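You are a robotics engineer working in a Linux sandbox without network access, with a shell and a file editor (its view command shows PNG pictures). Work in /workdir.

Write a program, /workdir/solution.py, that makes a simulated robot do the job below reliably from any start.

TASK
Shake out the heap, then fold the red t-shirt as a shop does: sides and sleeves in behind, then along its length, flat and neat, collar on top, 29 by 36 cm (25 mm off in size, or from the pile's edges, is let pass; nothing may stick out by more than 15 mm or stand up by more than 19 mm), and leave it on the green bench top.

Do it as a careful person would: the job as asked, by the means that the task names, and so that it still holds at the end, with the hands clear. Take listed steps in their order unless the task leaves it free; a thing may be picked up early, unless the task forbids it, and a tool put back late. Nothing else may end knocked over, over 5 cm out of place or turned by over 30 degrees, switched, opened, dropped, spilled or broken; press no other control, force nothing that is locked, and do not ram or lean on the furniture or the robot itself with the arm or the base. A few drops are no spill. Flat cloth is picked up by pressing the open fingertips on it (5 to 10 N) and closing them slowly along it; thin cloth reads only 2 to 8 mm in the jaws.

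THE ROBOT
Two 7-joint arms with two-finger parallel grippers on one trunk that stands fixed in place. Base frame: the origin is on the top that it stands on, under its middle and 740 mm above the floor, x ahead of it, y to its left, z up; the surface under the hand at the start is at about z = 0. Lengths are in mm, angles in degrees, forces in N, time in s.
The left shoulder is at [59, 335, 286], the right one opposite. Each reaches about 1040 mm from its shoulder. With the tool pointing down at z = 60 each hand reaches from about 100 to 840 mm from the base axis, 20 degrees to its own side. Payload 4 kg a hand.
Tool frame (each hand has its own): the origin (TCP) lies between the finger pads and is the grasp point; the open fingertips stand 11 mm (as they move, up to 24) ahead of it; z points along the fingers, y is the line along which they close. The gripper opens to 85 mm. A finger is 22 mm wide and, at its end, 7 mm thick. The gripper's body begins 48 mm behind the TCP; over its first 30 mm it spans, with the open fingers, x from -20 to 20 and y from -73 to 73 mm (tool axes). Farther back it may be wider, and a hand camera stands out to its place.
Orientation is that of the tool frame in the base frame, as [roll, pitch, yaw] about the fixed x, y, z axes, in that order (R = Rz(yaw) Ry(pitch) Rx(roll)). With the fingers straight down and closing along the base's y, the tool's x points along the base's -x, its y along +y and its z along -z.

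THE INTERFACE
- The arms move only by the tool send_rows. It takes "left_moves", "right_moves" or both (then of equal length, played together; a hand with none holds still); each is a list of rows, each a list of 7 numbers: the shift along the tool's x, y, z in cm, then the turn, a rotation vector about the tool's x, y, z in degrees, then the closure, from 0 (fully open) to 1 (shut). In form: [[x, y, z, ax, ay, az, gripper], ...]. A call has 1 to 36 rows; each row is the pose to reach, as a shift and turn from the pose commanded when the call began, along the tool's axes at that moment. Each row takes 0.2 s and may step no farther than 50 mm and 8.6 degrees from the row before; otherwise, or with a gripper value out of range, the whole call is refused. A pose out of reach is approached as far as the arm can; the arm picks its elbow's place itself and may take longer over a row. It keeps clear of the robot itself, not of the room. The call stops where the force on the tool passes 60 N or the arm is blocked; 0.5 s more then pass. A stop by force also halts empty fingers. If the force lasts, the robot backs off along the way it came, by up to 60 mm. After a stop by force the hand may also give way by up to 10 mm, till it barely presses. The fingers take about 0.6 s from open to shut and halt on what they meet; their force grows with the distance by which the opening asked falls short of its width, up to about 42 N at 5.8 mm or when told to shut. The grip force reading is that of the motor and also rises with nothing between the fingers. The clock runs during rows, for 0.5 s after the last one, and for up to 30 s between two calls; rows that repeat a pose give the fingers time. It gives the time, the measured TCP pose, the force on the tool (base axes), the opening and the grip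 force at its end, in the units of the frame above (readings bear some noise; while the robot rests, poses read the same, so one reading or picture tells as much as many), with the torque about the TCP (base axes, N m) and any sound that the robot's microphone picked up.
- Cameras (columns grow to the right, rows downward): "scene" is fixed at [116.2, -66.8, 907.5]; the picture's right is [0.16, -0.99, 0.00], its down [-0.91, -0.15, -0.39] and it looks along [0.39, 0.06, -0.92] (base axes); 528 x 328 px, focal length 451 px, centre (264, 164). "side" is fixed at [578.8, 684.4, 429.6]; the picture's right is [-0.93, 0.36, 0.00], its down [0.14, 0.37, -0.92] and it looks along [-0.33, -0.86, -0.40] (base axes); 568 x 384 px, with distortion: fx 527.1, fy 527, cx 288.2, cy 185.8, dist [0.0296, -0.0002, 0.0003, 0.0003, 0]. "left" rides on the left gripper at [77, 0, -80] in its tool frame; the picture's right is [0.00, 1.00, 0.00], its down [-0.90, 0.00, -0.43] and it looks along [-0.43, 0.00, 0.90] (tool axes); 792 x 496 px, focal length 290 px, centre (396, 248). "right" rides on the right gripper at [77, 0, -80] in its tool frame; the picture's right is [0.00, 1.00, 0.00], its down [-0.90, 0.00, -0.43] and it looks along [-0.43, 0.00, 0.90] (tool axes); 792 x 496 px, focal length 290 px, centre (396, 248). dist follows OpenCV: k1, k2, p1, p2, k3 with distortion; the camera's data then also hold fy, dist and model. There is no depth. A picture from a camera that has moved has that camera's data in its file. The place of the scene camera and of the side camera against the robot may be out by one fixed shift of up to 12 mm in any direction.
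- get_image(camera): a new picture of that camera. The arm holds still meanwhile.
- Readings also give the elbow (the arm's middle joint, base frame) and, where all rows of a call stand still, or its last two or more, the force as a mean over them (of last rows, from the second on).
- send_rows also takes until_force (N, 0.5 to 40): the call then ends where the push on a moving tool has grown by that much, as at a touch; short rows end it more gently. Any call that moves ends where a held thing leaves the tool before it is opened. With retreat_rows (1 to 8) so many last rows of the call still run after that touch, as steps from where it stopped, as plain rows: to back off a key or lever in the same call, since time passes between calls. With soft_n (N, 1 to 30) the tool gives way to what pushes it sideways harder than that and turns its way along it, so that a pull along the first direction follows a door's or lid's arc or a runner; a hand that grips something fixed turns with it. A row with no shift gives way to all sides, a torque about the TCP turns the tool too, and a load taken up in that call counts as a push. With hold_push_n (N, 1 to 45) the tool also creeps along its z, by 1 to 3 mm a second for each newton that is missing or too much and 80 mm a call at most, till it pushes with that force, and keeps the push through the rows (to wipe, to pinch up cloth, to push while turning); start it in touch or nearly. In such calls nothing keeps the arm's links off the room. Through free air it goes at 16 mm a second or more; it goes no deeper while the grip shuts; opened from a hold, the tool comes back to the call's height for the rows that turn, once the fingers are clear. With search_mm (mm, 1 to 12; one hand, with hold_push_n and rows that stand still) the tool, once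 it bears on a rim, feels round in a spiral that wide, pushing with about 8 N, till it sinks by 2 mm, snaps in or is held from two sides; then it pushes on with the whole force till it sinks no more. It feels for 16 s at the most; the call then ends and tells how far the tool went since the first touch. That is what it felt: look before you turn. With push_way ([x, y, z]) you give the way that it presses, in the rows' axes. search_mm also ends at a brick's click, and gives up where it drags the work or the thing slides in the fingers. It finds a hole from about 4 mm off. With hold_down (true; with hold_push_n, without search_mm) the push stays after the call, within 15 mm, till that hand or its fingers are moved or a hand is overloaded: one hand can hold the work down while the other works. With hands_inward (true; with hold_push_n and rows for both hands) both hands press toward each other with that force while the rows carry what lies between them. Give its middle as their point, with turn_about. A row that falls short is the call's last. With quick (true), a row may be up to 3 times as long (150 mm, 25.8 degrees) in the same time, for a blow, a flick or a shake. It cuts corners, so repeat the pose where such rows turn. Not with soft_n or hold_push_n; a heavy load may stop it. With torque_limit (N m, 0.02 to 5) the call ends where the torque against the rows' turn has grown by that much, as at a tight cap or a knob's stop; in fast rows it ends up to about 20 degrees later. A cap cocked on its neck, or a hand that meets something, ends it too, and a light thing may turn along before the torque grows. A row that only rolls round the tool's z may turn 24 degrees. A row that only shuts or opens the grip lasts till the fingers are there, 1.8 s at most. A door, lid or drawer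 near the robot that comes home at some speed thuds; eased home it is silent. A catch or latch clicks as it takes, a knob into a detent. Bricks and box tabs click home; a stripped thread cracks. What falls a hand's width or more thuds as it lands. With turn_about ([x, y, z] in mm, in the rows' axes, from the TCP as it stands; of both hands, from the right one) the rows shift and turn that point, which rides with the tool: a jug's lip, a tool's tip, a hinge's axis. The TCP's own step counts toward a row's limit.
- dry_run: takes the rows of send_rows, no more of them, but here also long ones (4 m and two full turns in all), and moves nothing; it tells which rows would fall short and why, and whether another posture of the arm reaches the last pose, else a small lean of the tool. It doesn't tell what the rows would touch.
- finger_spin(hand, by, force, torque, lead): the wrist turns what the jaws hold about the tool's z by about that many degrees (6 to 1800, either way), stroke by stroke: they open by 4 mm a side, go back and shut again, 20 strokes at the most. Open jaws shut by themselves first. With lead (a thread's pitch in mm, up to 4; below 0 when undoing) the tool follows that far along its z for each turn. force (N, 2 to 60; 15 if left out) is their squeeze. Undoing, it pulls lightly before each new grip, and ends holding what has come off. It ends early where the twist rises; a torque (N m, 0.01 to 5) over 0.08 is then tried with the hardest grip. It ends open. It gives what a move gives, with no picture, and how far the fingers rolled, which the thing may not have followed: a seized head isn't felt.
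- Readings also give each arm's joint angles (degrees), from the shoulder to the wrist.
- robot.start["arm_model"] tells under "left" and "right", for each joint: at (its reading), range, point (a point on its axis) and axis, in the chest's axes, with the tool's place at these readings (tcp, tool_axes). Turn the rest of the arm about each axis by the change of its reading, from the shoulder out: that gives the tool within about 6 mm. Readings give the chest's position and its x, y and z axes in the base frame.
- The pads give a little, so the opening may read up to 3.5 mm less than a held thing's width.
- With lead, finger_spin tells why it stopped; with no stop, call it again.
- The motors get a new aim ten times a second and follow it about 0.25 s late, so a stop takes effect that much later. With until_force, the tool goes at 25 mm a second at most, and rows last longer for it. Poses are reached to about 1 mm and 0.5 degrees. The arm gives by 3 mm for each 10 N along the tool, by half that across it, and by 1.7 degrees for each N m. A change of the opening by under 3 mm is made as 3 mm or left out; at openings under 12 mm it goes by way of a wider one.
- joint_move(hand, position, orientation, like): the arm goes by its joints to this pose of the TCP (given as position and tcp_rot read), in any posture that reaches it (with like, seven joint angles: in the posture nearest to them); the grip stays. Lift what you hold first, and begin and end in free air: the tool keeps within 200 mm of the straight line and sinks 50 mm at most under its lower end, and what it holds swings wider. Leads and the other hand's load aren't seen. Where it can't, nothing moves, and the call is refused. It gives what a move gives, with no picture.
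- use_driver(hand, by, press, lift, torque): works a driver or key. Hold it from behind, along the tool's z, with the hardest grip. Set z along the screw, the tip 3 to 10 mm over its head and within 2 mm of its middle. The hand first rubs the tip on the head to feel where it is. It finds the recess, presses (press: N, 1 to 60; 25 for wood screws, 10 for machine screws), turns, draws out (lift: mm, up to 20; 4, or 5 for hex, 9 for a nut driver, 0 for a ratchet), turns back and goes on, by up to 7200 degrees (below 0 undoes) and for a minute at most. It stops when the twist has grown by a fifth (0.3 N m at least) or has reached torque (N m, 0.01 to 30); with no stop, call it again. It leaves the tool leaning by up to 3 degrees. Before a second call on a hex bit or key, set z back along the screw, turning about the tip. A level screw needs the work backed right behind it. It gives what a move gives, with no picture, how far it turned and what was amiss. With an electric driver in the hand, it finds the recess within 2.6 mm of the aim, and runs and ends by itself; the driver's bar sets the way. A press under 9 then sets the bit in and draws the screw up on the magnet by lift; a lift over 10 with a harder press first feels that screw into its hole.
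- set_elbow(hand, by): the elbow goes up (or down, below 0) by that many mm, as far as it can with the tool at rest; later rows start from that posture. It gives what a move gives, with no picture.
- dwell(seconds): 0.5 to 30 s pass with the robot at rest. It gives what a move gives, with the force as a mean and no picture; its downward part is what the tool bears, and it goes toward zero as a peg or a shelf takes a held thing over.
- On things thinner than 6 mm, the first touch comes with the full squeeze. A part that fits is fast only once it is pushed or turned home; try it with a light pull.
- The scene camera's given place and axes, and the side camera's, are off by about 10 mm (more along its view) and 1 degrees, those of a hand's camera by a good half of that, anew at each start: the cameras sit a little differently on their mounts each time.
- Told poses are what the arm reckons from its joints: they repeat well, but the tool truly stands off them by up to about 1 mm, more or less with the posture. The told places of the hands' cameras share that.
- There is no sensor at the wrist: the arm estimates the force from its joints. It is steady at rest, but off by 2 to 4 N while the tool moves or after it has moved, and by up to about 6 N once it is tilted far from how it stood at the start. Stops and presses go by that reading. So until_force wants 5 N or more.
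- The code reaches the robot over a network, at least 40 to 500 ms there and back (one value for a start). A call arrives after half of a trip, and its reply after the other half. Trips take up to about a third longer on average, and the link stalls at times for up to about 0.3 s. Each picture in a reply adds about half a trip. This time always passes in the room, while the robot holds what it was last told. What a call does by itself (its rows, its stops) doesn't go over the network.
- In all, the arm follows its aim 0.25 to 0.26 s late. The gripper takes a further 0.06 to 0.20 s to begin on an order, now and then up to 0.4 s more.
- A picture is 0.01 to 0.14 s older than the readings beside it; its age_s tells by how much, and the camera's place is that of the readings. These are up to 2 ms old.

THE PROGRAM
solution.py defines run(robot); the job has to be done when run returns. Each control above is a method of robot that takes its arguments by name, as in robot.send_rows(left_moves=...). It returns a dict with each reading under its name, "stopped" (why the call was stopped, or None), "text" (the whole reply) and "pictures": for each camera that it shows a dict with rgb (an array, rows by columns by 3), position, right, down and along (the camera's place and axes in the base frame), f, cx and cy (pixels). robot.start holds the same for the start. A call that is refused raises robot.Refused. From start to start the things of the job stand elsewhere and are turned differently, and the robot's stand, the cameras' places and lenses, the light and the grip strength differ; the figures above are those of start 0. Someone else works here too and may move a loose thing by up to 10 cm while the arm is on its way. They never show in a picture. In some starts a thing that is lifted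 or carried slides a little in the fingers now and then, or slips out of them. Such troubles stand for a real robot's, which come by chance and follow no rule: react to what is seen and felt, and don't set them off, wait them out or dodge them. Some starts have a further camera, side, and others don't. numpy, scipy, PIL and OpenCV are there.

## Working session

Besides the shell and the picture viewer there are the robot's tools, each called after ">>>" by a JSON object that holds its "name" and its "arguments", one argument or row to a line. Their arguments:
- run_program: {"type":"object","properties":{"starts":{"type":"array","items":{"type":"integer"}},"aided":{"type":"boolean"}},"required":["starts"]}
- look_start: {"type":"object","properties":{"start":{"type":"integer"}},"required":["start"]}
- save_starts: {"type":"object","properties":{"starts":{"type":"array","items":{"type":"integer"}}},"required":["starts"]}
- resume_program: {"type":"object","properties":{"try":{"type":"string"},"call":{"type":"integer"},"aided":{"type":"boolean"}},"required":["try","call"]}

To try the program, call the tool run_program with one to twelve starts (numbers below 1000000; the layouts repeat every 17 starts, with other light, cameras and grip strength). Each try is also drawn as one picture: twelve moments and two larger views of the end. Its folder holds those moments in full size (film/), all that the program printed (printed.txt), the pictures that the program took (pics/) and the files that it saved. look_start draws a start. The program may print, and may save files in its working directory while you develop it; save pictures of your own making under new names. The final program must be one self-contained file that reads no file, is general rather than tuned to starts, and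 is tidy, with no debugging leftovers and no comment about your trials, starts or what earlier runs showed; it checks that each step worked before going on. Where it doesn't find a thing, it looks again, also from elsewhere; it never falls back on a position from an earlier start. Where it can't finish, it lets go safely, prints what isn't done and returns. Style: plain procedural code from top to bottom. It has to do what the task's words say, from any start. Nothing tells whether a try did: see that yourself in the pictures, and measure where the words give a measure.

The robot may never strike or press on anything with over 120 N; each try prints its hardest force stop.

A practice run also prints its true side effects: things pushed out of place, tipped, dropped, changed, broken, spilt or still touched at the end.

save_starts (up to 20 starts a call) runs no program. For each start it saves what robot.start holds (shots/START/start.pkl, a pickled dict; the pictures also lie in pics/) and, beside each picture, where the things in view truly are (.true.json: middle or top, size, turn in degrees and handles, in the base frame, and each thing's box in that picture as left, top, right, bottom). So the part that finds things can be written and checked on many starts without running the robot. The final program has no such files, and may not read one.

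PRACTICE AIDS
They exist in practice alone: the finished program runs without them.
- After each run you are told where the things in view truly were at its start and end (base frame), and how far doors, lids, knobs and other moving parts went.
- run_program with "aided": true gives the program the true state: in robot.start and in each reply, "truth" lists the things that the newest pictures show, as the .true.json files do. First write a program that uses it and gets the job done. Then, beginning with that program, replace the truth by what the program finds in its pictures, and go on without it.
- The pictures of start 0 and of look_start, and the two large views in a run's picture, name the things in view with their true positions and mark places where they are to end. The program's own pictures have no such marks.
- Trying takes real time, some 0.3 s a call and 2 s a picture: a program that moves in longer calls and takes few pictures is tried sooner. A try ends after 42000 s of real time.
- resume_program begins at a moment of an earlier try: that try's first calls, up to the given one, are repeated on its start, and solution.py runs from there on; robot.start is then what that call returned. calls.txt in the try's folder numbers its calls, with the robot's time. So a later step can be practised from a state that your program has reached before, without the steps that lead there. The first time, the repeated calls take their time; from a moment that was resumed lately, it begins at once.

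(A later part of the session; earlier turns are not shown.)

```bash
cd /workdir && cat dev/mock.py && cat dev/m2.sh && cat dev/ed.py && cat dev/or.py dev/pl.py
```

```text
import sys,os,pickle,json,time,importlib.util,numpy as np,cv2
sys.path.insert(0,'/workdir/dev')
from kin import *
import cloth as CL
from cloth import f4,draw,soup
HB=np.array([[0,45,-60,28],[0,-45,-60,28],[0,0,-100,44],[80,0,-82,22],[-45,0,-110,24],[55,24,-155,26],[55,-24,-155,26],[0,0,-170,46],[0,0,-240,50],[0,0,-310,54]],float)
def tipz(w):return 11+53*(np.cos(np.arcsin((w/2-5.1)/57))-.755)
BT=np.array([[0,1,3],[0,3,2],[4,5,7],[4,7,6],[0,1,5],[0,5,4],[2,3,7],[2,7,6],[0,2,6],[0,6,4],[1,3,7],[1,7,5]])
BV=np.array([[a,b,c] for a in(-1,1) for b in(-1,1) for c in(-1,1)])
def box(c,h):return (c+BV*h)[BT]
def tube(a,b,r,n=10):
    a,b=np.array(a,float),np.array(b,float);d=(b-a)/np.linalg.norm(b-a);u=np.cross(d,[.3,.5,.81]);u/=np.linalg.norm(u);v=np.cross(d,u);t=np.linspace(0,2*np.pi,n+1);o=r*(np.outer(np.cos(t),u)+np.outer(np.sin(t),v));T=[]
    m=max(1,int(np.linalg.norm(b-a)/70));L=np.linspace(a,b,m+1)
    for i in range(n):
        for p,q in zip(L,L[1:]):T+=[[p+o[i],p+o[i+1],q+o[i]],[q+o[i],q+o[i+1],p+o[i+1]]]
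        T+=[[a,a+o[i],a+o[i+1]],[b,b+o[i],b+o[i+1]]]
    return np.array(T)
def heap(seed):
    f=f'/workdir/dev/heaps/{seed}.npy'
    if not os.path.exists(f):
        os.makedirs('/workdir/dev/heaps',exist_ok=True);c=CL.Cloth();rng=np.random.default_rng(seed)
        if seed%2:c.x[:,0]*=-1;c.x[:,2]=10-c.x[:,2]
        i=np.argsort(np.linalg.norm(c.P[:,:2]-c.P[rng.integers(c.n),:2],axis=1))[:2];a=c.x[i,:3].copy();m=a.mean(0)
        for k in range(170):c.step(i,a+(np.array([0,0,900])-m)*min(1,(k+1)/130))
        c.pl=f4(np.array([[0,0,1.]]+[[np.cos(t),np.sin(t),0] for t in np.arange(8)*np.pi/4]))
        for k in range(200):
            c.pd=np.float32([c.h/2]+[-max(120,330-4*k)]*8);c.step(i,a-m+[50*np.cos(k*.09),50*np.sin(k*.13),900-k*3.9])
        c.pl=c.pl[:1].copy();c.pd=c.pd[:1].copy()
        for k in range(60):c.step()
        np.save(f,c.x)
    return np.load(f)
class Robot:
    class Refused(Exception):pass
    def __init__(s,n,seed=0,aided=True,state=None,**ck):
        d=pickle.load(open(f'/workdir/shots/{n}/start.pkl','rb'));s.M=d['arm_model'];s.clock=0;s.aided=aided;s.rng=rng=np.random.default_rng(seed*100+n)
        tr=json.load(open(f'/workdir/shots/{n}/pics/000_scene.true.json'))['things'];s.b=b=tr[0];a=np.radians(b['yaw'])
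        s.u=np.array([np.cos(a),np.sin(a),0]);s.v=np.array([np.sin(a),-np.cos(a),0]);s.wall=s.v@b['top']+390;s.end=s.u@b['top']+639
        s.c=c=CL.Cloth(**(ck or (dict(bend=.0005,comp=.006,h=2.6,muc=.5,mut=.6) if os.environ.get('HUNG') else dict(h=2.6))));x=heap(seed)[:,:3];x=Rot.from_euler('z',rng.uniform(0,6.3)).apply(x-x.mean(0)*[1,1,0])+np.array(tr[1]['centre'])*[1,1,0];x-=s.v*max(0,(x@s.v).max()-s.wall+5);c.x=f4(x)
        if state is not None:c.x=f4(state(s))
        c.pl=f4(np.array([[0,0,1],-s.v]));c.pd=np.float32([c.h/2,-s.wall+2])
        s.q={h:np.array(d[h+'_joint angles']) for h in('left','right')};s.cmd={h:fk(s.M[h],s.q[h])[:2] for h in s.q};s.w={h:85. for h in s.q};s.g={h:85. for h in s.q};s.held={h:None for h in s.q};s.w0=dict(s.w)
        s.cams={k:v for k,v in d['pictures'].items() if k in('scene','side')};s.err={k:(rng.normal(0,3 if k in s.q else 7,3),Rot.from_rotvec(rng.normal(0,.3 if k in s.q else .6,3),degrees=True).as_matrix()) for k in d['pictures']}
        s.still=99;s.awake=0;s.film=[];s.ev=[];s.cpu=None;s.comp=0;s.lastsp=None;s.slip=float(os.environ.get('SLIP',0));s.lost=False;s.layers=1;s.sticky=None
        s.fixed=np.array([[60,y,z,48] for y in(330,-330) for z in range(0,300,30)]+[[0,0,z,48] for z in(0,30,60,90)]+[[-.2*(z-90),0,z,22] for z in range(110,900,25)],float)
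        s.start={**s.rep(),'arm_model':s.M,'chest position':[0,0,286.],'pictures':{k:s.pic(k) for k in d['pictures']}};s.cpu=time.process_time()
    def truth(s):
        c=s.c;x=c.x[:,:3].astype(float);m=np.zeros((400,400),np.uint8)
        for t in ((x[:,:2]-x[:,:2].mean(0))/4+200)[c.T].astype(np.int32):cv2.fillConvexPoly(m,t,1)
        A=c.P[c.T[c.side>0],:2];u,v=A[:,1]-A[:,0],A[:,2]-A[:,0];A=np.abs(u[:,0]*v[:,1]-u[:,1]*v[:,0]).sum()/2
        return [s.b,dict(name='red t-shirt',centre=x.mean(0).round().tolist(),own_corners=x[c.corners].round().tolist(),neck=x[c.neck].round().tolist(),top_z=round(x[:,2].max()),lies_open=round(m.sum()*16/A,2))]
    def rep(s,stopped=None):
        r={'stopped':stopped,'clock':round(s.clock,1),'pictures':{},'text':''}
        if s.aided:r['truth']=s.truth()
        F=s.forces()
        for h in s.q:
            p,Rm,P,A=fk(s.M[h],s.q[h]);r[h+'_position']=np.round(p,1).tolist();r[h+'_tcp_rot']=Rot.from_matrix(Rm).as_euler('xyz',degrees=True).round(1).tolist();r[h+'_force']=(F[h]+s.rng.normal(0,1.0,3)).round(1).tolist()
            r[h+'_gripper_width']=round(max(s.w[h],4.3 if s.held[h] else 0),1);r[h+'_joint angles']=s.q[h].round(1).tolist();r[h+'_elbow']=P[3].tolist()
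        s.cpu=time.process_time();return r
    def forces(s):
        F={h:np.zeros(3) for h in s.q}
        if all(s.held.values()):
            i,j=s.held['left'][0],s.held['right'][0];c=s.c;d=c.x[i,None,:3]-c.x[j,:3];L=np.linalg.norm(d,axis=2);e=(L-np.linalg.norm(c.P[i,None,:2]-c.P[j,:2],axis=2)*1.01).max()
            f=max(0,e)*.3*d.mean((0,1))/L.mean();F={'left':-f,'right':f}
        for h in s.q:
            p,Rm,_,_=fk(s.M[h],s.q[h]);F[h][2]+=max(0,3-(p+Rm[:,2]*tipz(s.w[h]))[2])*3.3
        return F
    def balls(s,h):
        p,Rm,P,A=fk(s.M[h],s.q[h]);B=[np.c_[p+HB[:,:3]@Rm.T,HB[:,3]]]
        for a,b in((P[5],P[3]),(P[3],P[1])):B.append(np.c_[np.linspace(a,b,7)[1:],[48]*6])
        return np.vstack(B),p,Rm
    def tick(s,T=.1):
        "advance 0.1 s to the present q"
        c=s.c;n=int(round(T/.02));B={h:s.balls(h) for h in s.q};pin=[];goal=[]
        for h in s.q:
            _,p,Rm=B[h];w=s.w[h];s.w[h]+=np.clip(s.g[h]-w,-140*T,140*T);loc=(c.x[:,:3]-p)@Rm
            if s.held[h] and s.w[h]>w and s.w[h]>9:s.held[h]=None
            if s.w[h]<w and w>8 and not s.held[h]:
                tz=tipz(w);k=(np.abs(loc[:,0])<14)&(np.abs(loc[:,1])<w/2+3)&(loc[:,2]<tz+(1 if p[2]>45 else 4))&(loc[:,2]>tz-40)
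                if k.any():
                    i=np.nonzero(k)[0];s.held[h]=(i,loc[i].copy(),w,p[2]<45);s.ev.append(f'{s.clock:.1f} {h} holds {len(i)} at {c.P[i].mean(0).round().tolist()} spread {np.ptp(c.P[i,:2],axis=0).round().tolist()}')
            if s.held[h] and s.slip and s.w[h]<1 and p[2]>80 and s.rng.random()<s.slip*T:s.held[h]=None;s.lost=True;s.ev.append(f'{s.clock:.1f} {h} SLIP')
            if s.held[h]:
                i,l,w0,flat=s.held[h];k=max(s.w[h],9)/w0;l2=l*[1,k,1];l2[:,2]+=tipz(s.w[h])-tipz(w0)
                if flat:l2[:,2]-=np.maximum(w0/2+3-np.abs(l[:,1]),0)*np.sqrt(max(0,1-k*k))*.9
                pin+=list(i);goal+=list(p+l2@Rm.T)
        if all(s.held.values()) and np.linalg.norm(s.forces()['left'][:2])>30:h=('left','right')[s.rng.integers(2)];s.held[h]=None;s.lost=True;s.ev.append(f'{s.clock:.1f} {h} TORN');pin=[];goal=[]
        sp=np.vstack([B['left'][0],B['right'][0],s.fixed]);old=s.lastsp if s.lastsp is not None else sp;s.lastsp=sp;s.clock+=T
        for h in s.q:
            b=B[h][0];gap=min((s.wall-b[:,:3]@s.v-b[:,3]).min(),(b[:,:3]@s.u-b[:,3]-s.end+1278).min(),(b[:,2]-b[:,3]).min())
            if gap<0 and not(s.ev and 'HIT' in s.ev[-1]):s.ev.append(f'{s.clock:.1f} {h} HIT room {gap:.0f}')
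        a,b=B['left'][0],B['right'][0];gap=(np.linalg.norm(a[:,None,:3]-b[:,:3],axis=2)-a[:,3:]-b[:,3]).min()
        if gap<0 and not(s.ev and 'HIT' in s.ev[-1]):s.ev.append(f'{s.clock:.1f} HIT arms {gap:.0f}')
        nearby=min(np.linalg.norm(c.x[::5,:3]-B[h][1],axis=1).min() for h in s.q)<70
        if pin or nearby:s.still=min(s.still,0)
        if s.still<.8:
            s.awake+=T;pin=np.array(pin,int);a=c.x[pin,:3].copy();x0=c.x.copy();sv=f4((sp-old)[:,:3]/T)
            for k in range(n):c.step(pin,a+(np.array(goal).reshape(-1,3)-a)*(k+1)/n,f4(old[:,:3]+(sp-old)[:,:3]*k/n),sv,np.float32(sp[:,3]-6))
            s.still=s.still+T if np.abs(c.x-x0).max()<3 else 0
    def enter(s):
        t=time.process_time()-s.cpu;s.comp+=t
        for k in range(int(np.ceil(min(t,3)/.1))):s.tick()
    def snap(s):
        cam=dict(position=np.array([380,0,2600.])+s.u*(s.end-640)*.5,right=-s.u,down=-s.v,along=np.array([0,0,-1.]),f=640,cx=160,cy=100);cam['position']=s.u*(s.end-500)+s.v*(s.wall-370)+[0,0,2600]
        im=s.render(cam,(320,220),True,thin=True);cv2.putText(im,f'{s.clock:.0f}',(2,12),0,.45,(255,255,255));s.film.append(im)
    def send_rows(s,left_moves=None,right_moves=None,quick=False,hold_push_n=None,until_force=None,**k):
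        s.enter();mv={h:np.array(m) for h,m in(('left',left_moves),('right',right_moves)) if m is not None};n=len(list(mv.values())[0]);c0=dict(s.cmd);stop=None
        for h,m in mv.items():
            z=np.vstack([np.zeros(7),m]);R=Rot.from_rotvec(z[:,3:6],degrees=True);k=3 if quick else 1;da=np.degrees((R[:-1].inv()*R[1:]).magnitude()).max();dp=np.linalg.norm(np.diff(z[:,:3],axis=0),axis=1).max()
            if n>36 or len(m)!=n or dp>5*k or da>8.6*k or m[:,6].min()<0 or m[:,6].max()>1:raise s.Refused(f'row too long {dp} {da}')
        for i in range(n):
            q1={};dq=0
            for h,m in mv.items():
                p=c0[h][0]+c0[h][1]@m[i,:3]*10;R=c0[h][1]@Rot.from_rotvec(m[i,3:6],degrees=True).as_matrix();s.g[h]=85*(1-m[i,6])
                if hold_push_n:p[2]=1-R[2,2]*tipz(s.g[h])
                q1[h],e=ik(s.M[h],s.q[h],p,R,8);s.cmd[h]=(p,R) if e<3 else fk(s.M[h],q1[h])[:2];dq=max(dq,np.abs(q1[h]-s.q[h]).max())
                if e>5 and not(s.ev and 'SHORT' in s.ev[-1]):s.ev.append(f'{s.clock:.1f} {h} SHORT {e:.0f} {q1[h].round()}')
            k=max(2,int(np.ceil(dq/7.5)));q0=dict(s.q)
            for j in range(k):
                for h in q1:s.q[h]=q0[h]+(q1[h]-q0[h])*(j+1)/k
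                s.tick()
            f=max(np.linalg.norm(x) for x in s.forces().values())
            if f>60 or(until_force and f>until_force):stop='force';break
            if s.lost:stop='the held thing left the tool';s.lost=False;break
        if stop:s.cmd={h:fk(s.M[h],s.q[h])[:2] for h in s.q}
        for j in range(6):s.tick()
        s.snap();return s.rep(stop)
    def dwell(s,seconds):
        s.enter()
        for j in range(int(seconds*10)):s.tick()
        return s.rep()
    def set_elbow(s,hand,by):
        s.enter();m=s.M[hand];q=s.q[hand];p,R,P,A=fk(m,q);z0=P[3,2];sg=np.sign(by)
        for it in range(150):
            _,_,P,A=fk(m,q);nv=np.linalg.svd(jac(p,P,A))[2][-1];z=[fk(m,q+nv*d)[2][3,2] for d in(1.5,-1.5)];k=int(np.argmax(np.array(z)*sg))
            if (z[k]-P[3,2])*sg<=0 or (P[3,2]-z0)*sg>=abs(by):break
            q,_=ik(m,q+nv*(1.5,-1.5)[k],p,R)
        s.q[hand]=q
        for j in range(16):s.tick()
        return s.rep()
    def joint_move(s,hand,position,orientation,like):
        s.enter();s.q[hand],e=ik(s.M[hand],np.array(like,float),np.array(position),Rot.from_euler('xyz',orientation,degrees=True).as_matrix(),60);s.lastsp=None
        for j in range(50):s.tick()
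        return s.rep()
    def render(s,cam,size,tint=False,thin=False):
        W,H=size;X,Y=np.meshgrid((np.arange(W,dtype=np.float32)-cam['cx'])/cam['f'],(np.arange(H,dtype=np.float32)-cam['cy'])/cam['f']);o=cam['position']
        comp=lambda a:X*np.float32(cam['right']@a)+Y*np.float32(cam['down']@a)+np.float32(cam['along']@a)
        du,dv,dz=comp(s.u),comp(s.v),comp(np.array([0,0,1.]));t=np.where(dz<-1e-4,-o[2]/np.minimum(dz,-1e-4),1e5);tw=np.where(dv>1e-4,(s.wall-o@s.v)/np.maximum(dv,1e-4),1e5);tt=np.minimum(t,tw)
        U,Vv,Z=o@s.u+du*tt,o@s.v+dv*tt,o[2]+dz*tt;lab=np.where(tw<t,np.where(Z<240,1,2),np.where((Vv<s.wall-780)|(U<s.end-1278)|(tt>9e4),3,np.where(U>s.end,4,0)))
        img=np.float32([[72,102,72,0],[66,32,10,0],[112,108,80,0],[80,72,55,0],[100,48,22,0]])[lab];zb=(1/tt).astype(np.float32)
        if not thin:
            if not hasattr(s,'tex'):s.tex=sum(cv2.resize(s.rng.normal(0,a,(n,n)).astype(np.float32),(700,700),interpolation=cv2.INTER_CUBIC) for n,a in((15,.05),(40,.035),(100,.025),(250,.012)))
            img*=(1+cv2.remap(s.tex,np.float32(U/3+350),np.float32(Vv/3+350),1,borderMode=cv2.BORDER_REFLECT))[...,None]
        CL.draw_cloth(s.c,cam,img,zb,tint);parts=[(tube([0,0,0],[0,0,90],48),120),(tube([0,0,90],[-160,0,900],16),70),(tube(s.u*(s.end-1140)+s.v*(s.wall-263),s.u*(s.end-1140)+s.v*(s.wall-263)+[0,0,60],105),[50,68,105])]
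        for h in s.q:
            p,Rm,P,A=fk(s.M[h],s.q[h]);w=s.w[h];tz=tipz(w);k=.3 if thin else 1
            parts+=[(tube(P[0]*[1,1,0],P[1]+[0,0,40],46),170),(tube(P[1],P[3],46*k),170),(tube(P[3],P[5],44*k),170),(tube(P[5],p-Rm[:,2]*142,42*k),170)]
            G=[tube([0,0,-142],[0,0,-66],30*k)]+[box(np.array([0,g*(w/2+4),tz-19]),[11,4,19]) for g in(1,-1)]+[tube([0,g*(w/2+10),tz-38],[0,g*(w/4+42),-62],12) for g in(1,-1)]
            if np.linalg.norm(p-o)>130:G+=[box(np.array([80,0,-85]),[14,14,14]),box(np.array([50,0,-155]),[28*k,45*k,12])]
            parts.append((np.vstack(G)@Rm.T+p,35))
        for T,col in parts:
            n=np.cross(T[:,1]-T[:,0],T[:,2]-T[:,0]);sh=.6+.4*np.abs(n@[.3,.25,.92])/(np.linalg.norm(n,axis=1)+1e-9);draw(cam,T.reshape(-1,3),np.repeat(sh[:,None]*np.ones(3)*col,3,0),np.arange(T.size//3).reshape(-1,3),img,zb)
        if not thin:img=cv2.GaussianBlur(img,(0,0),.8)+s.rng.normal(0,2,(H,W,1)).astype(np.float32)
        return np.ascontiguousarray(img[...,:3].clip(0,255).astype(np.uint8))
    def pic(s,k):
        if k in s.q:
            p,R,_,_=fk(s.M[k],s.q[k]);cam=dict(position=p+R@[77,0,-80],right=R@[0,1.,0],down=R@[-.9021,0,-.4315],along=R@[-.4315,0,.9021],f=289.5,cx=396.,cy=248.);size=(792,496)
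        else:cam={a:b for a,b in s.cams[k].items() if a not in('rgb','dist')};R=np.eye(3);size=s.cams[k]['rgb'].shape[1::-1]
        d,E=s.err[k];E=R@E@R.T;true={**cam,'position':cam['position']+R@d,**{a:E@cam[a] for a in('right','down','along')}}
        return {**cam,'age_s':.05,'rgb':s.render(true,size)}
    def get_image(s,camera):
        s.enter();s.tick();r={'stopped':None,'pictures':{camera:s.pic(camera)}}
        if s.aided:r['truth']=s.truth()
        s.cpu=time.process_time();return r
    def preset(s,W):
        c=int(os.environ.get('HUNG',0))
        if not c:return None
        if c==2:c=min((1,-1),key=lambda c:W['frames'][c]['cost'])
        frame=W['frames'][c];P=s.c.P;L=P[:,1].max();t=P[:,0]+145;z=3+1.6*P[:,2]+np.clip(-t/8+.5,0,1)*(7-3.2*P[:,2]);b=np.abs(t);E=frame['extent']
        if E<500:z=np.where(t>2*E-520,z+6*np.clip((E-t)/8+.5,0,1),z);z=np.where(t>E,3-1.6*P[:,2],z);b=np.where(t>E,2*E-b,b)
        xy=frame['origin']+np.c_[b,c*(P[:,1]-L+378)]@frame['axes'];s.c.x=f4(np.c_[xy,z]);s.c.v*=0
        for k in range(40):s.c.step()
        return frame,0,None
    def savefilm(s,f,cols=5,last=40):
        F=s.film[-last:] or [np.zeros((220,320,3),np.uint8)];F=F+[F[0]*0]*(-len(F)%cols);cv2.imwrite(f,np.vstack([np.hstack(F[i:i+cols]) for i in range(0,len(F),cols)])[:,:,::-1])
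def load(f):
    sp=importlib.util.spec_from_file_location('sol',f);m=importlib.util.module_from_spec(sp);sp.loader.exec_module(m);return m
if __name__=='__main__':
    m=load(os.path.abspath(sys.argv[1]));n,seed=int(sys.argv[2]),int(sys.argv[3]);d=f'/workdir/loc/{n}_{seed}';os.makedirs(d,exist_ok=True);os.chdir(d);os.system('rm -f *')
    r=Robot(n,seed);t0=time.time()
    try:m.run(r)
    finally:
        r.savefilm('film.png');print(*r.ev,sep='\n');print('clock',round(r.clock),'awake',round(r.awake),'compute',round(r.comp,1),'real',round(time.time()-t0))
#!/bin/bash
# m2.sh "layout seed" ... : run mocks two at a time, print short logs
cd /workdir; ./build.sh
printf '%s\n' "$@" | xargs -P2 -I{} sh -c 'set -- {}; OMP_NUM_THREADS=1 OPENBLAS_NUM_THREADS=1 python3 dev/mock.py dev_solution.py $1 $2 > loc/o_$1_$2.txt 2>&1'
for a in "$@"; do set -- $a; echo "######## $a"; grep -E '^(frame|shift|joint_move|=====|TROUBLE|chord|fit|edge|side|strip|pile|neck|risk [0-9][0-9]|choose.*risk [1-9][0-9])' loc/$1_$2/log.txt | grep -v ^neck | cut -c1-${W:-150} | head -${N:-32}; grep -v holds loc/o_$1_$2.txt; done
def sub(p,*pairs):
    p='/workdir/src/'+p;s=open(p).read()
    for a,b in pairs:
        assert a in s,a
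        s=s.replace(a,b)
    open(p,'w').write(s)
def fn(p,name,new):
    "replace a whole top-level function"
    import re
    p='/workdir/src/'+p;s=open(p).read();m=re.search(r'^def '+name+r'\(.*?(?=\n\n\n|\n*\Z)',s,re.S|re.M);assert m,name
    open(p,'w').write(s[:m.start()]+new.strip('\n')+s[m.end():])
import sys,time;sys.path.insert(0,'/workdir/dev')
from pl import *
def job(a):
    n,c,span=a;setup(n);L=[];W['lanes']={h:S.plan_lane(h) for h in S.HANDS}
    for h in S.HANDS:
        g=S.perch(W['lanes']['left'],h,0,S.SIDE[h]*210,380,1);put(h,g[:3],S.azimuth(h,g))
    S.log=lambda *a:L.append(a) if a[0] in('try','frame') else None;t=time.time();f=S.plan_frame(c,*([span] if span else []))
    return n,c,f,L,time.time()-t
if __name__=='__main__':
    import multiprocessing as mp
    cs=[int(c) for c in sys.argv[1].split(',')];ns=[int(n) for n in sys.argv[2:]] or LAY;R={}
    with mp.Pool(2) as p:
        for n,c,f,L,t in p.imap(job,[(n,c if abs(c)<2 else 0,c*(c>2)) for n in ns for c in cs]):
            R.setdefault(n,[]).append((c,f));b=[l for l in L[:-1] if l[3]['origin']==L[-1][2]['origin'] and l[3]['angle']==L[-1][2]['angle']][0]
            print(n,c,b[2],'total',L[-1][2]['cost'],*b[3].values(),*b[4:],'tries',L.index(b)+1,len(L)-1,f't{t:.0f}',flush=True)
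    ims=[]
    for n,F in R.items():
        setup(n);im=canvas(str(n))
        for (c,f),col in zip(F,((80,80,255),(255,200,80),(80,255,255),(255,255,255),(255,80,255))):cv2.polylines(im,[px(shape(f,c))],True,col)
        ims.append(im[:330])
    sheet(ims,3)
"""planning-only harness: synthetic room for a layout"""
import sys,pickle,json,numpy as np,cv2,importlib.util,os
os.chdir('/tmp')
sp=importlib.util.spec_from_file_location('sol','/workdir/dev_solution.py');S=importlib.util.module_from_spec(sp);sp.loader.exec_module(S);S.log=lambda *a:None;W=S.W
LAY=[0,5,9,12,6,16,13,3,1,4,7,14]
def setup(n):
    d=pickle.load(open(f'/workdir/shots/{n}/start.pkl','rb'));b=json.load(open(f'/workdir/shots/{n}/pics/000_scene.true.json'))['things'][0]
    W.clear();W.update(reply=dict(d),cast={},fix={});S.load_arms(d);ang=S.wrap(b['yaw']-90);ax=S.axes_of(ang);c=ax@b['top'][:2]
    W['bench']=B=dict(angle=ang,axes=ax,front=c[0]-390,wall=c[0]+390,right=c[1]-639,left=c[1]+639)
    back,left=np.moveaxis(S.GRID@ax.T,-1,0);strip=(back>B['front'])&(back<B['wall'])&(left>B['right']);W['top']=strip&(left<B['left']);W['area']=strip&(left<B['left']+85)
    free=(strip&(left<B['left']+60)&(np.hypot(back-B['wall']+263,left-B['left']+1140)>112)).astype(np.uint8)
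    for x,y,r in((60,330,50),(60,-330,50),(0,0,60)):free[np.hypot(S.GRID[...,0]-x,S.GRID[...,1]-y)<r]=0
    W['room']=2*(cv2.distanceTransform(free,2,5)-cv2.distanceTransform(1-free,2,5))
def put(h,p,yaw,opening=85,lean=(0,0)):
    "teleport a hand"
    W['state'][h]=np.r_[p,yaw,opening,lean].astype(float);az=S.azimuth(h,p);W['reply'][h+'_joint angles']=[-az*S.SIDE[h],18,0,58,0,98,S.SIDE[h]*float(S.wrap(az-yaw))]
    pl,t=S.tool_poses(h,np.tile(W['state'][h],(8,1)));W['reply'][h+'_joint angles']=S.follow(h,pl[None],t.as_matrix()[None])[0][0,-1]
def px(p):p=np.asarray(p,float);return np.int32(np.stack([240-p[...,1]/3.2,290-p[...,0]/3.2],-1))
def canvas(label):
    Y,X=np.meshgrid((240-np.arange(480))*3.2,(290-np.arange(360))*3.2);c=S.cell_of(np.dstack([X,Y]));im=np.where((W['room'][c]>0)[...,None],np.where(W['top'][c][...,None],[70,110,70],[40,70,110]),[30,30,30]).astype(np.uint8)
    cv2.putText(im,label,(2,14),0,.5,(255,255,255));return im
def sheet(ims,cols=4):
    ims=ims+[ims[0]*0]*(-len(ims)%cols);cv2.imwrite('/workdir/v/a.png',np.vstack([np.hstack(ims[i:i+cols]) for i in range(0,len(ims),cols)]))
def shape(f,collar):
    if not collar:return S.spread(f['origin'][None],f['angle'],[(0,-395),(0,395),(460,170),(460,-170)])[0]
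    return S.spread(f['origin'][None],f['angle'],np.c_[np.clip(S.OUTLINE[:,0]+135,0,f['extent']),collar*(360-S.OUTLINE[:,1])])[0]
def job(n):
    import time;setup(n);t=time.time();F={c:S.plan_frame(c) for c in(1,-1,0)};t=time.time()-t;im=canvas(f"{n}");L=S.plan_lane("left")
    for i,(c,col) in enumerate(((1,(80,80,255)),(-1,(255,200,80)),(0,(80,255,255)))):
        f=F[c];cv2.polylines(im,[px(shape(f,c))],True,col);cv2.putText(im,f"c{f['cost']:.0f} e{f['extent']:.0f} a{f['angle']:.0f} lim {f['limits']['left']} {f['limits']['right']} F3 {S.last_fold_cost(f['origin'][None],f['angle'],c or 1)[0]:.0f} o {f['origin']}",(30,14+14*i),0,.45,col)
    cv2.polylines(im,[px(S.spread(L['origin'][None],L['angle'],[(0,-420),(0,420)])[0])],False,(255,255,255));return im[:330],t
if __name__=='__main__':
    import multiprocessing as mp
    with mp.Pool(2) as p:R=p.map(job,LAY)
    sheet([r[0] for r in R],3);print(R[0][1])
```

```bash
cd /workdir; ls dev runs
```

```text
dev:
an1.py
base0.py
cloth.py
devlog.py
e2.py
e3.py
ed.py
fl.py
heaps
hm.py
jit.py
kin.py
kmock.py
m0.py
m2.sh
mock.py
mont.py
motion.py
or.py
pl.py
rect.py
src_wave2
src_wave3
sv.py
t1.py
t10.py
t11.py
t12.py
t13.py
t14.py
t2.py
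t3.py
t4.py
t5.py
t6.py
t7.py
t8.py
t9.py
wave1.py
wave2.py
wave2_solution.py
x1.py
x2.py
x3.py
x4.py
x5.py
x6.py
x7.py

runs:
002_start1
003_start0
004_start0
004_start1
004_start12
004_start13
004_start14
004_start16
004_start3
004_start4
004_start5
004_start6
004_start7
004_start9
005_start0
005_start11
005_start12
005_start2
005_start5
005_start9
006_start0
006_start11
006_start12
006_start2
006_start5
006_start9
007_start0
007_start11
007_start12
007_start2
007_start5
007_start9
008_start0
008_start11
008_start16
008_start2
008_start5
008_start9
009_start0
009_start11
009_start16
009_start2
009_start5
009_start9
010_start11
010_start12
010_start13
010_start2
010_start5
010_start9
011_start11
012_start2
013_start17
013_start22
013_start23
013_start26
013_start29
013_start30
```

View /workdir/v/a.png

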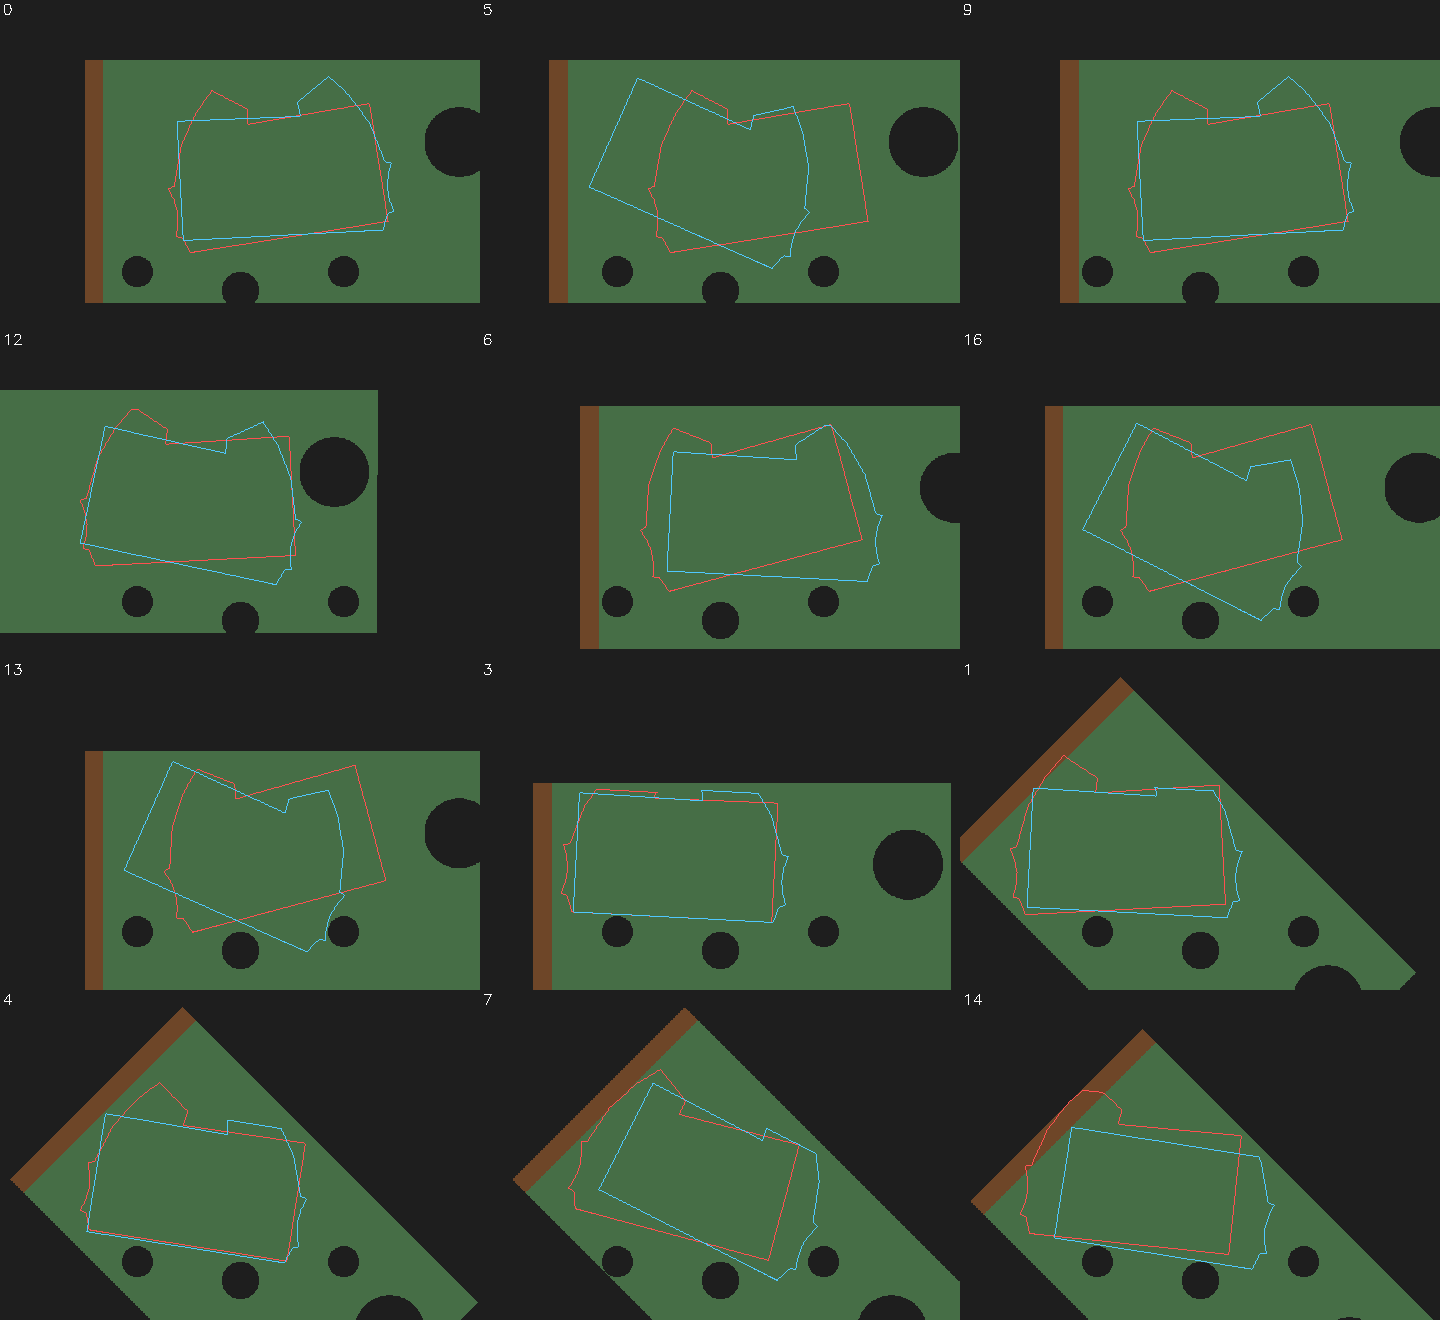

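```bash
cd /workdir && ls runs/013_start22 runs/013_start23 | head -80; grep -E '^(frame|=====|TROUBLE|chord|fit|edge|side|strip|pile|neck|hem slid|    TS)' runs/013_start22/log.txt | cut -c1-400
```

```text
runs/013_start22:
calls.txt
film
film.png
log.txt
pics
printed.txt
s01.jpg
s02.jpg
s03.jpg
s04.jpg
s05.jpg
s06.jpg
s07.jpg
s08.jpg
s09.jpg
s10.jpg
s11.jpg
s12.jpg
s13.jpg
s14.jpg
solution.py

runs/013_start23:
calls.txt
film
film.png
log.txt
pics
printed.txt
s01.jpg
s02.jpg
s03.jpg
s04.jpg
s05.jpg
s06.jpg
s07.jpg
s08.jpg
s09.jpg
s10.jpg
s11.jpg
solution.py
frame 1 {'cost': 20, 'origin': [172, -208], 'angle': 12, 'extent': 511} [590, 485]
frame -1 {'cost': 17, 'origin': [220, 116], 'angle': -12, 'extent': 511} [435, 565]
frame 0 {'cost': 11, 'origin': [202, -124], 'angle': -6, 'extent': 530} [460, 540]
===== None 20.0
chord 322 False
chord 620 True
    TS {'name': 'red t-shirt', 'centre': [357.0, -174.0, 5.0], 'corners': [[129.0, -490.0, 9.0], [460.0, -461.0, 2.0], [669.0, -30.0, 10.0], [247.0, 255.0, 3.0]], 'top_z': 28.0, 'own_corners': [[259.0, 256.0, 6.0], [483.0, -89.0, 1.0], [160.0, -487.0, 1.0], [667.0, -56.0, 1.0]], 'lies_open': 0.66, 'neck': [502.0, -391.0, 2.0]}
===== 0 137.7
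fit [(1479, np.float64(1.0), [43, 519, -410]), (298, np.float64(0.44), [108, 511, -76]), (172, np.float64(0.36), [136, 458, 31])]
neck 0.052
edge [-302, 377] bow 57 share 1.0
side 1 1.0 0.0 turn -46
side -1 1.0 0.0 turn 172
    TS {'name': 'red t-shirt', 'centre': [398.0, 6.0, 4.0], 'corners': [[163.0, -231.0, 14.0], [676.0, -252.0, 5.0], [690.0, 267.0, 2.0], [296.0, 432.0, 12.0]], 'top_z': 30.0, 'own_corners': [[309.0, 428.0, 12.0], [690.0, 267.0, 2.0], [653.0, -263.0, 3.0], [357.0, -114.0, 6.0]], 'lies_open': 0.81, 'neck': [276.0, -277.0, 2.0]}
===== 0 171.7
fit [(1382, np.float64(0.98), [343, 266, -304]), (740, np.float64(0.65), [191, 303, 355]), (354, np.float64(0.44), [51, 566, -100])]
neck -0.01
edge [10, -41] bow 3 share 0.98
side 1 0.94 1.0 turn 5
side -1 0.0 0.76 turn -151
    TS {'name': 'red t-shirt', 'centre': [405.0, 50.0, 5.0], 'corners': [[167.0, -200.0, 16.0], [685.0, -147.0, 7.0], [671.0, 374.0, 2.0], [296.0, 436.0, 14.0]], 'top_z': 25.0, 'own_corners': [[658.0, 379.0, 2.0], [367.0, 413.0, 7.0], [380.0, -153.0, 9.0], [660.0, -157.0, 1.0]], 'lies_open': 0.75, 'neck': [294.0, -234.0, 2.0]}
===== 0 201.3
fit [(1449, np.float64(0.99), [-11, 297, -252]), (765, np.float64(0.68), [196, 266, 412]), (365, np.float64(0.47), [51, 558, -14])]
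neck 0.074
edge [9, 25] bow 15 share 0.99
neck 0.074
side 1 1.0 1.0 turn -1
side -1 0.0 0.0 turn -156
    TS {'name': 'red t-shirt', 'centre': [390.0, 33.0, 5.0], 'corners': [[164.0, -218.0, 6.0], [631.0, -209.0, 2.0], [655.0, 338.0, 14.0], [298.0, 429.0, 13.0]], 'top_z': 28.0, 'own_corners': [[370.0, 413.0, 3.0], [639.0, 338.0, 2.0], [641.0, -202.0, 1.0], [358.0, -141.0, 6.0]], 'lies_open': 0.75, 'neck': [282.0, -250.0, 2.0]}
===== 0 232.3
fit [(1381, np.float64(0.99), [-13, 267, -270]), (769, np.float64(0.7), [194, 262, 394]), (289, np.float64(0.44), [51, 542, -42])]
neck 0.004
edge [15, 16] bow 4 share 0.99
neck 0.004
    TS {'name': 'red t-shirt', 'centre': [349.0, 43.0, 7.0], 'corners': [[162.0, -217.0, 6.0], [412.0, -266.0, 24.0], [568.0, 355.0, 4.0], [300.0, 429.0, 14.0]], 'top_z': 30.0, 'own_corners': [[371.0, 412.0, 3.0], [508.0, 361.0, 13.0], [252.0, -112.0, 21.0], [355.0, -141.0, 5.0]], 'lies_open': 0.53, 'neck': [280.0, -249.0, 2.0]}
===== 1 260.3
strip [685, 284] [16, 5] [3, 5] widths [276, 277, 274, 276, 277, 280, 286, 288, 285]
hem slid [ 2. -3.  0.  6.] lanes [-425, -225] hem [493, 493, -468, -174]
    TS {'name': 'red t-shirt', 'centre': [402.0, 259.0, 12.0], 'corners': [[243.0, 139.0, 12.0], [506.0, 98.0, 18.0], [577.0, 409.0, 2.0], [297.0, 469.0, 14.0]], 'top_z': 47.0, 'own_corners': [[369.0, 456.0, 4.0], [518.0, 412.0, 13.0], [378.0, 248.0, 6.0], [455.0, 279.0, 10.0]], 'lies_open': 0.29, 'neck': [443.0, 406.0, 6.0]}
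===== 2 298.6
pile [342, 296] [2, 1] [3, 3] widths [291, 295, 300, 296]
```

View /workdir/runs/013_start22/film.png

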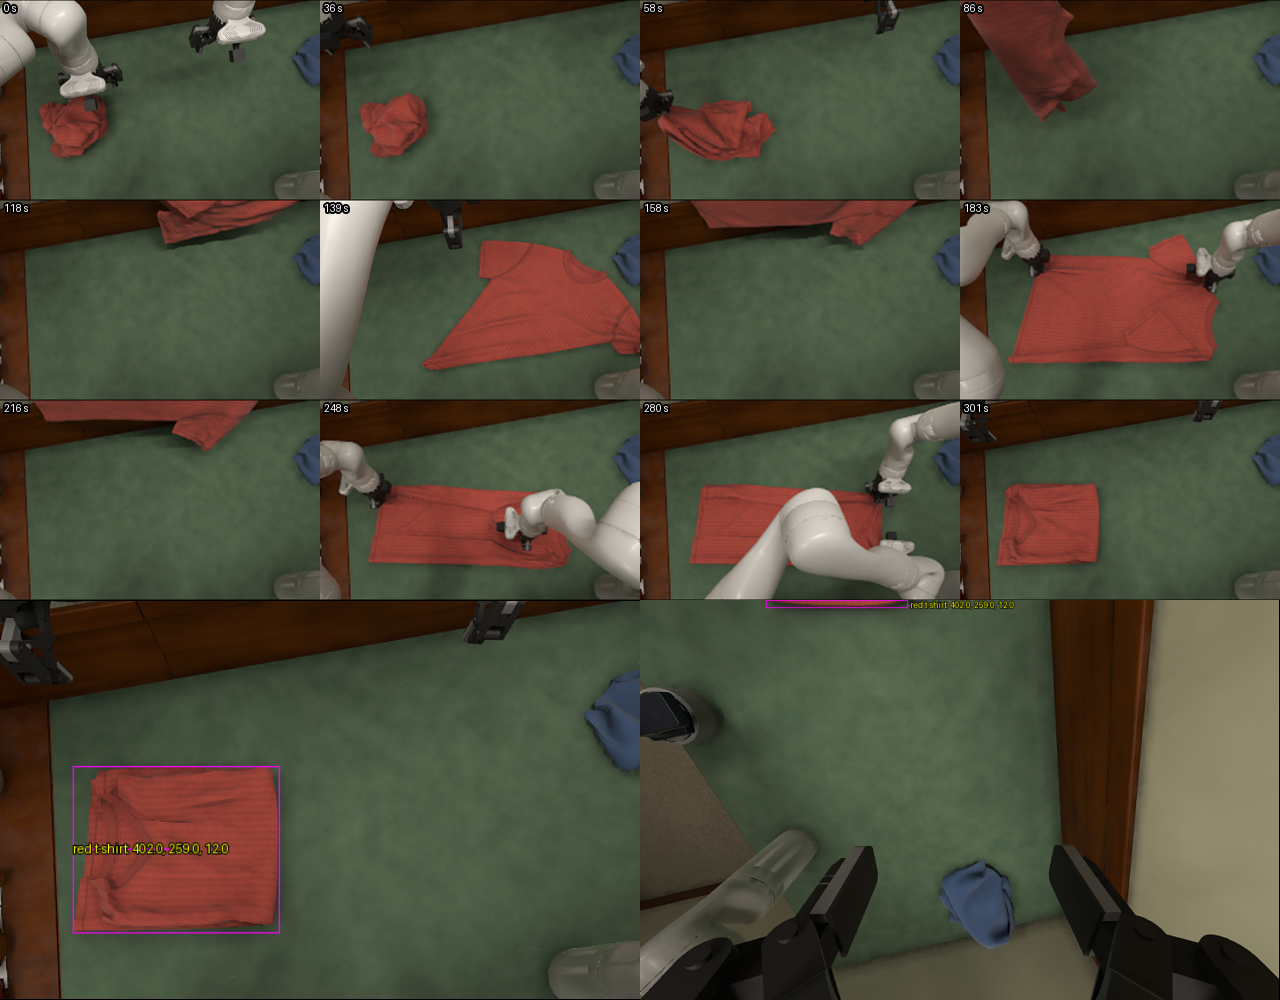

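```bash
cd /workdir && ls runs/013_start22/pics | grep png | tail -32 | tr '\n' ' '; awk '/^===== 1/,0' runs/013_start22/log.txt | cut -c1-220 | head -70; cat runs/013_start22/printed.txt | head
```

```text
095_left.png 105_left.png 106_right.png 107_side.png 108_scene.png 110_right.png 111_left.png 115_side.png 116_left.png 117_right.png 119_side.png 120_left.png 121_right.png 126_left.png 127_right.png 128_side.png 130_scene.png 132_right.png 133_left.png 137_left.png 138_right.png 139_side.png 141_side.png 142_left.png 143_right.png 145_side.png 146_left.png 147_right.png 152_left.png 153_right.png 154_side.png 155_scene.png ===== 1 260.3
strip [685, 284] [16, 5] [3, 5] widths [276, 277, 274, 276, 277, 280, 286, 288, 285]
choose 13 of 16 risk 24 rows 45 right joint 7 0 row 16 at [371, -264, 37, 166, 42, 0, 0]; arms -4 row/balls [15, 4, 4] at [178, -211, 73, -14, 42, 0, 0] [371, -264, 73, 166, 42, 0, 0]
choose 375 of 432 risk 7 rows 45 right joint 7 0 row 14 at [371, -264, 110, 166, 42, 3, 14]; arms 13 row/balls [32, 4, 4] at [314, 336, 59, -14, 0, 0, 0] [508, 286, 59, 166, 0, 3, 11]
choose 333 of 432 risk 14 rows 48 right joint 7 0 row 16 at [371, -264, 37, 166, 42, 0, 0]; arms 6 row/balls [14, 10, 16] at [178, -211, 110, 31, 42, 0, 0] [371, -264, 110, 166, 42, 0, 0]
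risk 5 right joint 7 0 row 14 at [371, -264, 110, 166, 42, 3, 14]; arms 15 row/balls [14, 10, 16] at [178, -211, 110, -14, 42, -3, -14] [371, -264, 110, 166, 42, 3, 14]
#reach_for:898 rows 15 clock 274.5 dt 16.8 real 68 miss 2  
    l [178, -211, 110, -14, 42, -3, -14] F [0.6, -0.1, -1.7] w 42.3 q [62, 46, -42, 85, 49, 64, -104]
    r [371, -264, 110, 166, 42, 3, 14] F [0.5, 0.6, 0.6] w 42.0 q [21, 26, 20, 113, -15, 57, 174]
    T [[371, 412, 3], [508, 361, 13], [252, -112, 21], [355, -141, 5]] [280, -249, 2] 0.53 30.0
unmoved right 0 0 4217
unmoved left 0 0 4270
risk 4 right joint 7 0 row 0 at [371, -264, 66, 166, 42, 3, 14]
#pinch:932 rows 12 clock 280.1 dt 5.6 real 176 miss 2  
    l [182, -195, 18, -14, 0, -3, -14] F [0.4, 1.4, -0.7] w 2.4 q [64, 52, -36, 93, 56, 53, -113]
    r [375, -248, 18, 166, 0, 3, 14] F [-0.4, 0.6, 1.0] w 3.1 q [4, 38, -7, 115, -2, 40, 157]
    T [[367, 410, 3], [509, 360, 13], [252, -113, 20], [355, -142, 5]] [291, -237, 14] 0.52 39.0
risk 1 arms 15 row/balls [12, 4, 4] at [303, 293, 85, -14, 0, 0, 0] [497, 244, 85, 166, 0, 3, 11]
#carry:817 rows 13 clock 284.0 dt 3.9 real 149 miss 3  
    l [303, 293, 85, -14, 0, 0, 0] F [1.6, -0.5, 0.6] w 2.4 q [-43, 29, -68, 137, 44, 40, -44]
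    r [497, 244, 85, 166, 0, 3, 11] F [0.2, -0.3, 0.0] w 3.1 q [47, 73, -6, 17, -4, 90, 117]
    T [[367, 410, 3], [510, 360, 13], [358, 181, 6], [438, 200, 15]] [412, 254, 79] 0.3 102.0
hem slid [ 2. -3.  0.  6.] lanes [-425, -225] hem [493, 493, -468, -174]
risk 4 arms 12 row/balls [2, 4, 4] at [317, 355, 47, -14, 0, 0, 0] [512, 309, 47, 166, 0, 3, 11]
#split:1420 rows 5 clock 287.1 dt 3.1 real 129 miss 4  
    l [326, 397, 21, -14, 0, 0, 0] F [1.3, -0.4, 1.5] w 2.4 q [-51, 40, -51, 136, 64, 33, -38]
    r [521, 352, 21, 166, 0, 3, 11] F [-0.6, -0.5, 0.8] w 3.1 q [50, 78, -8, 20, -5, 65, 117]
    T [[369, 455, 4], [520, 413, 12], [378, 249, 6], [456, 280, 9]] [436, 358, 27] 0.28 51.0
risk 2 arms 14 row/balls [0, 4, 4] at [327, 399, 21, -14, 10, 0, 0] [522, 354, 21, 166, 10, 3, 11]
#split:1420 rows 4 clock 290.0 dt 2.9 real 123 miss 3  
    l [329, 406, 21, -14, 42, 0, 0] F [1.9, 0.2, 0.2] w 41.6 q [-53, 40, -51, 136, 64, 34, -36]
    r [524, 362, 21, 166, 42, 3, 11] F [0.8, 0.3, 0.4] w 42.3 q [50, 78, -8, 19, -5, 64, 116]
    T [[369, 456, 4], [518, 411, 13], [378, 248, 5], [455, 278, 9]] [434, 357, 26] 0.28 48.0
risk 0 arms 16 row/balls [0, 4, 4] at [333, 423, 22, -14, 42, 0, 0] [528, 378, 22, 166, 42, 3, 11]
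#split:1420 rows 5 clock 293.2 dt 3.2 real 116 miss 2  
    l [342, 460, 110, -14, 42, 0, 0] F [1.8, -0.1, -0.2] w 41.6 q [-74, 35, -70, 124, 43, 51, -7]
    r [537, 415, 110, 166, 42, 3, 11] F [-0.9, -0.1, -1.6] w 42.3 q [51, 72, -9, 20, -6, 57, 116]
    T [[369, 456, 4], [518, 412, 13], [378, 248, 6], [455, 279, 10]] [443, 406, 6] 0.29 47.0
choose 8 of 16 risk 0 rows 15 
#travel:828 rows 15 clock 297.0 dt 3.8 real 17 miss 0  
    l [518, 268, 450, 78, 85, 0, 0] F [0.0, 1.5, 0.0] w 85.0 q [-20, 23, -50, 56, 20, 102, -100]
    r [480, -153, 450, 78, 85, 0, 0] F [-1.1, -0.2, 1.1] w 82.9 q [30, 16, 11, 59, -4, 99, 58]
    T [[369, 456, 4], [518, 412, 13], [378, 248, 6], [455, 279, 10]] [443, 406, 6] 0.29 47.0
elbow left [-20, 23, -50, 56, 20, 102, -100] [-15, 21, -39, 56, 15, 101, -96] 298.6
    TS {'name': 'red t-shirt', 'centre': [402.0, 259.0, 12.0], 'corners': [[243.0, 139.0, 12.0], [506.0, 98.0, 18.0], [577.0, 409.0, 2.0], [297.0, 469.0, 14.0]], 'top_z': 47.0, 'own_corners': [[369.0, 456.0, 4.0], [518.0
===== 2 298.6
pile [342, 296] [2, 1] [3, 3] widths [291, 295, 300, 296]
The shirt is shaken out and folded.
```

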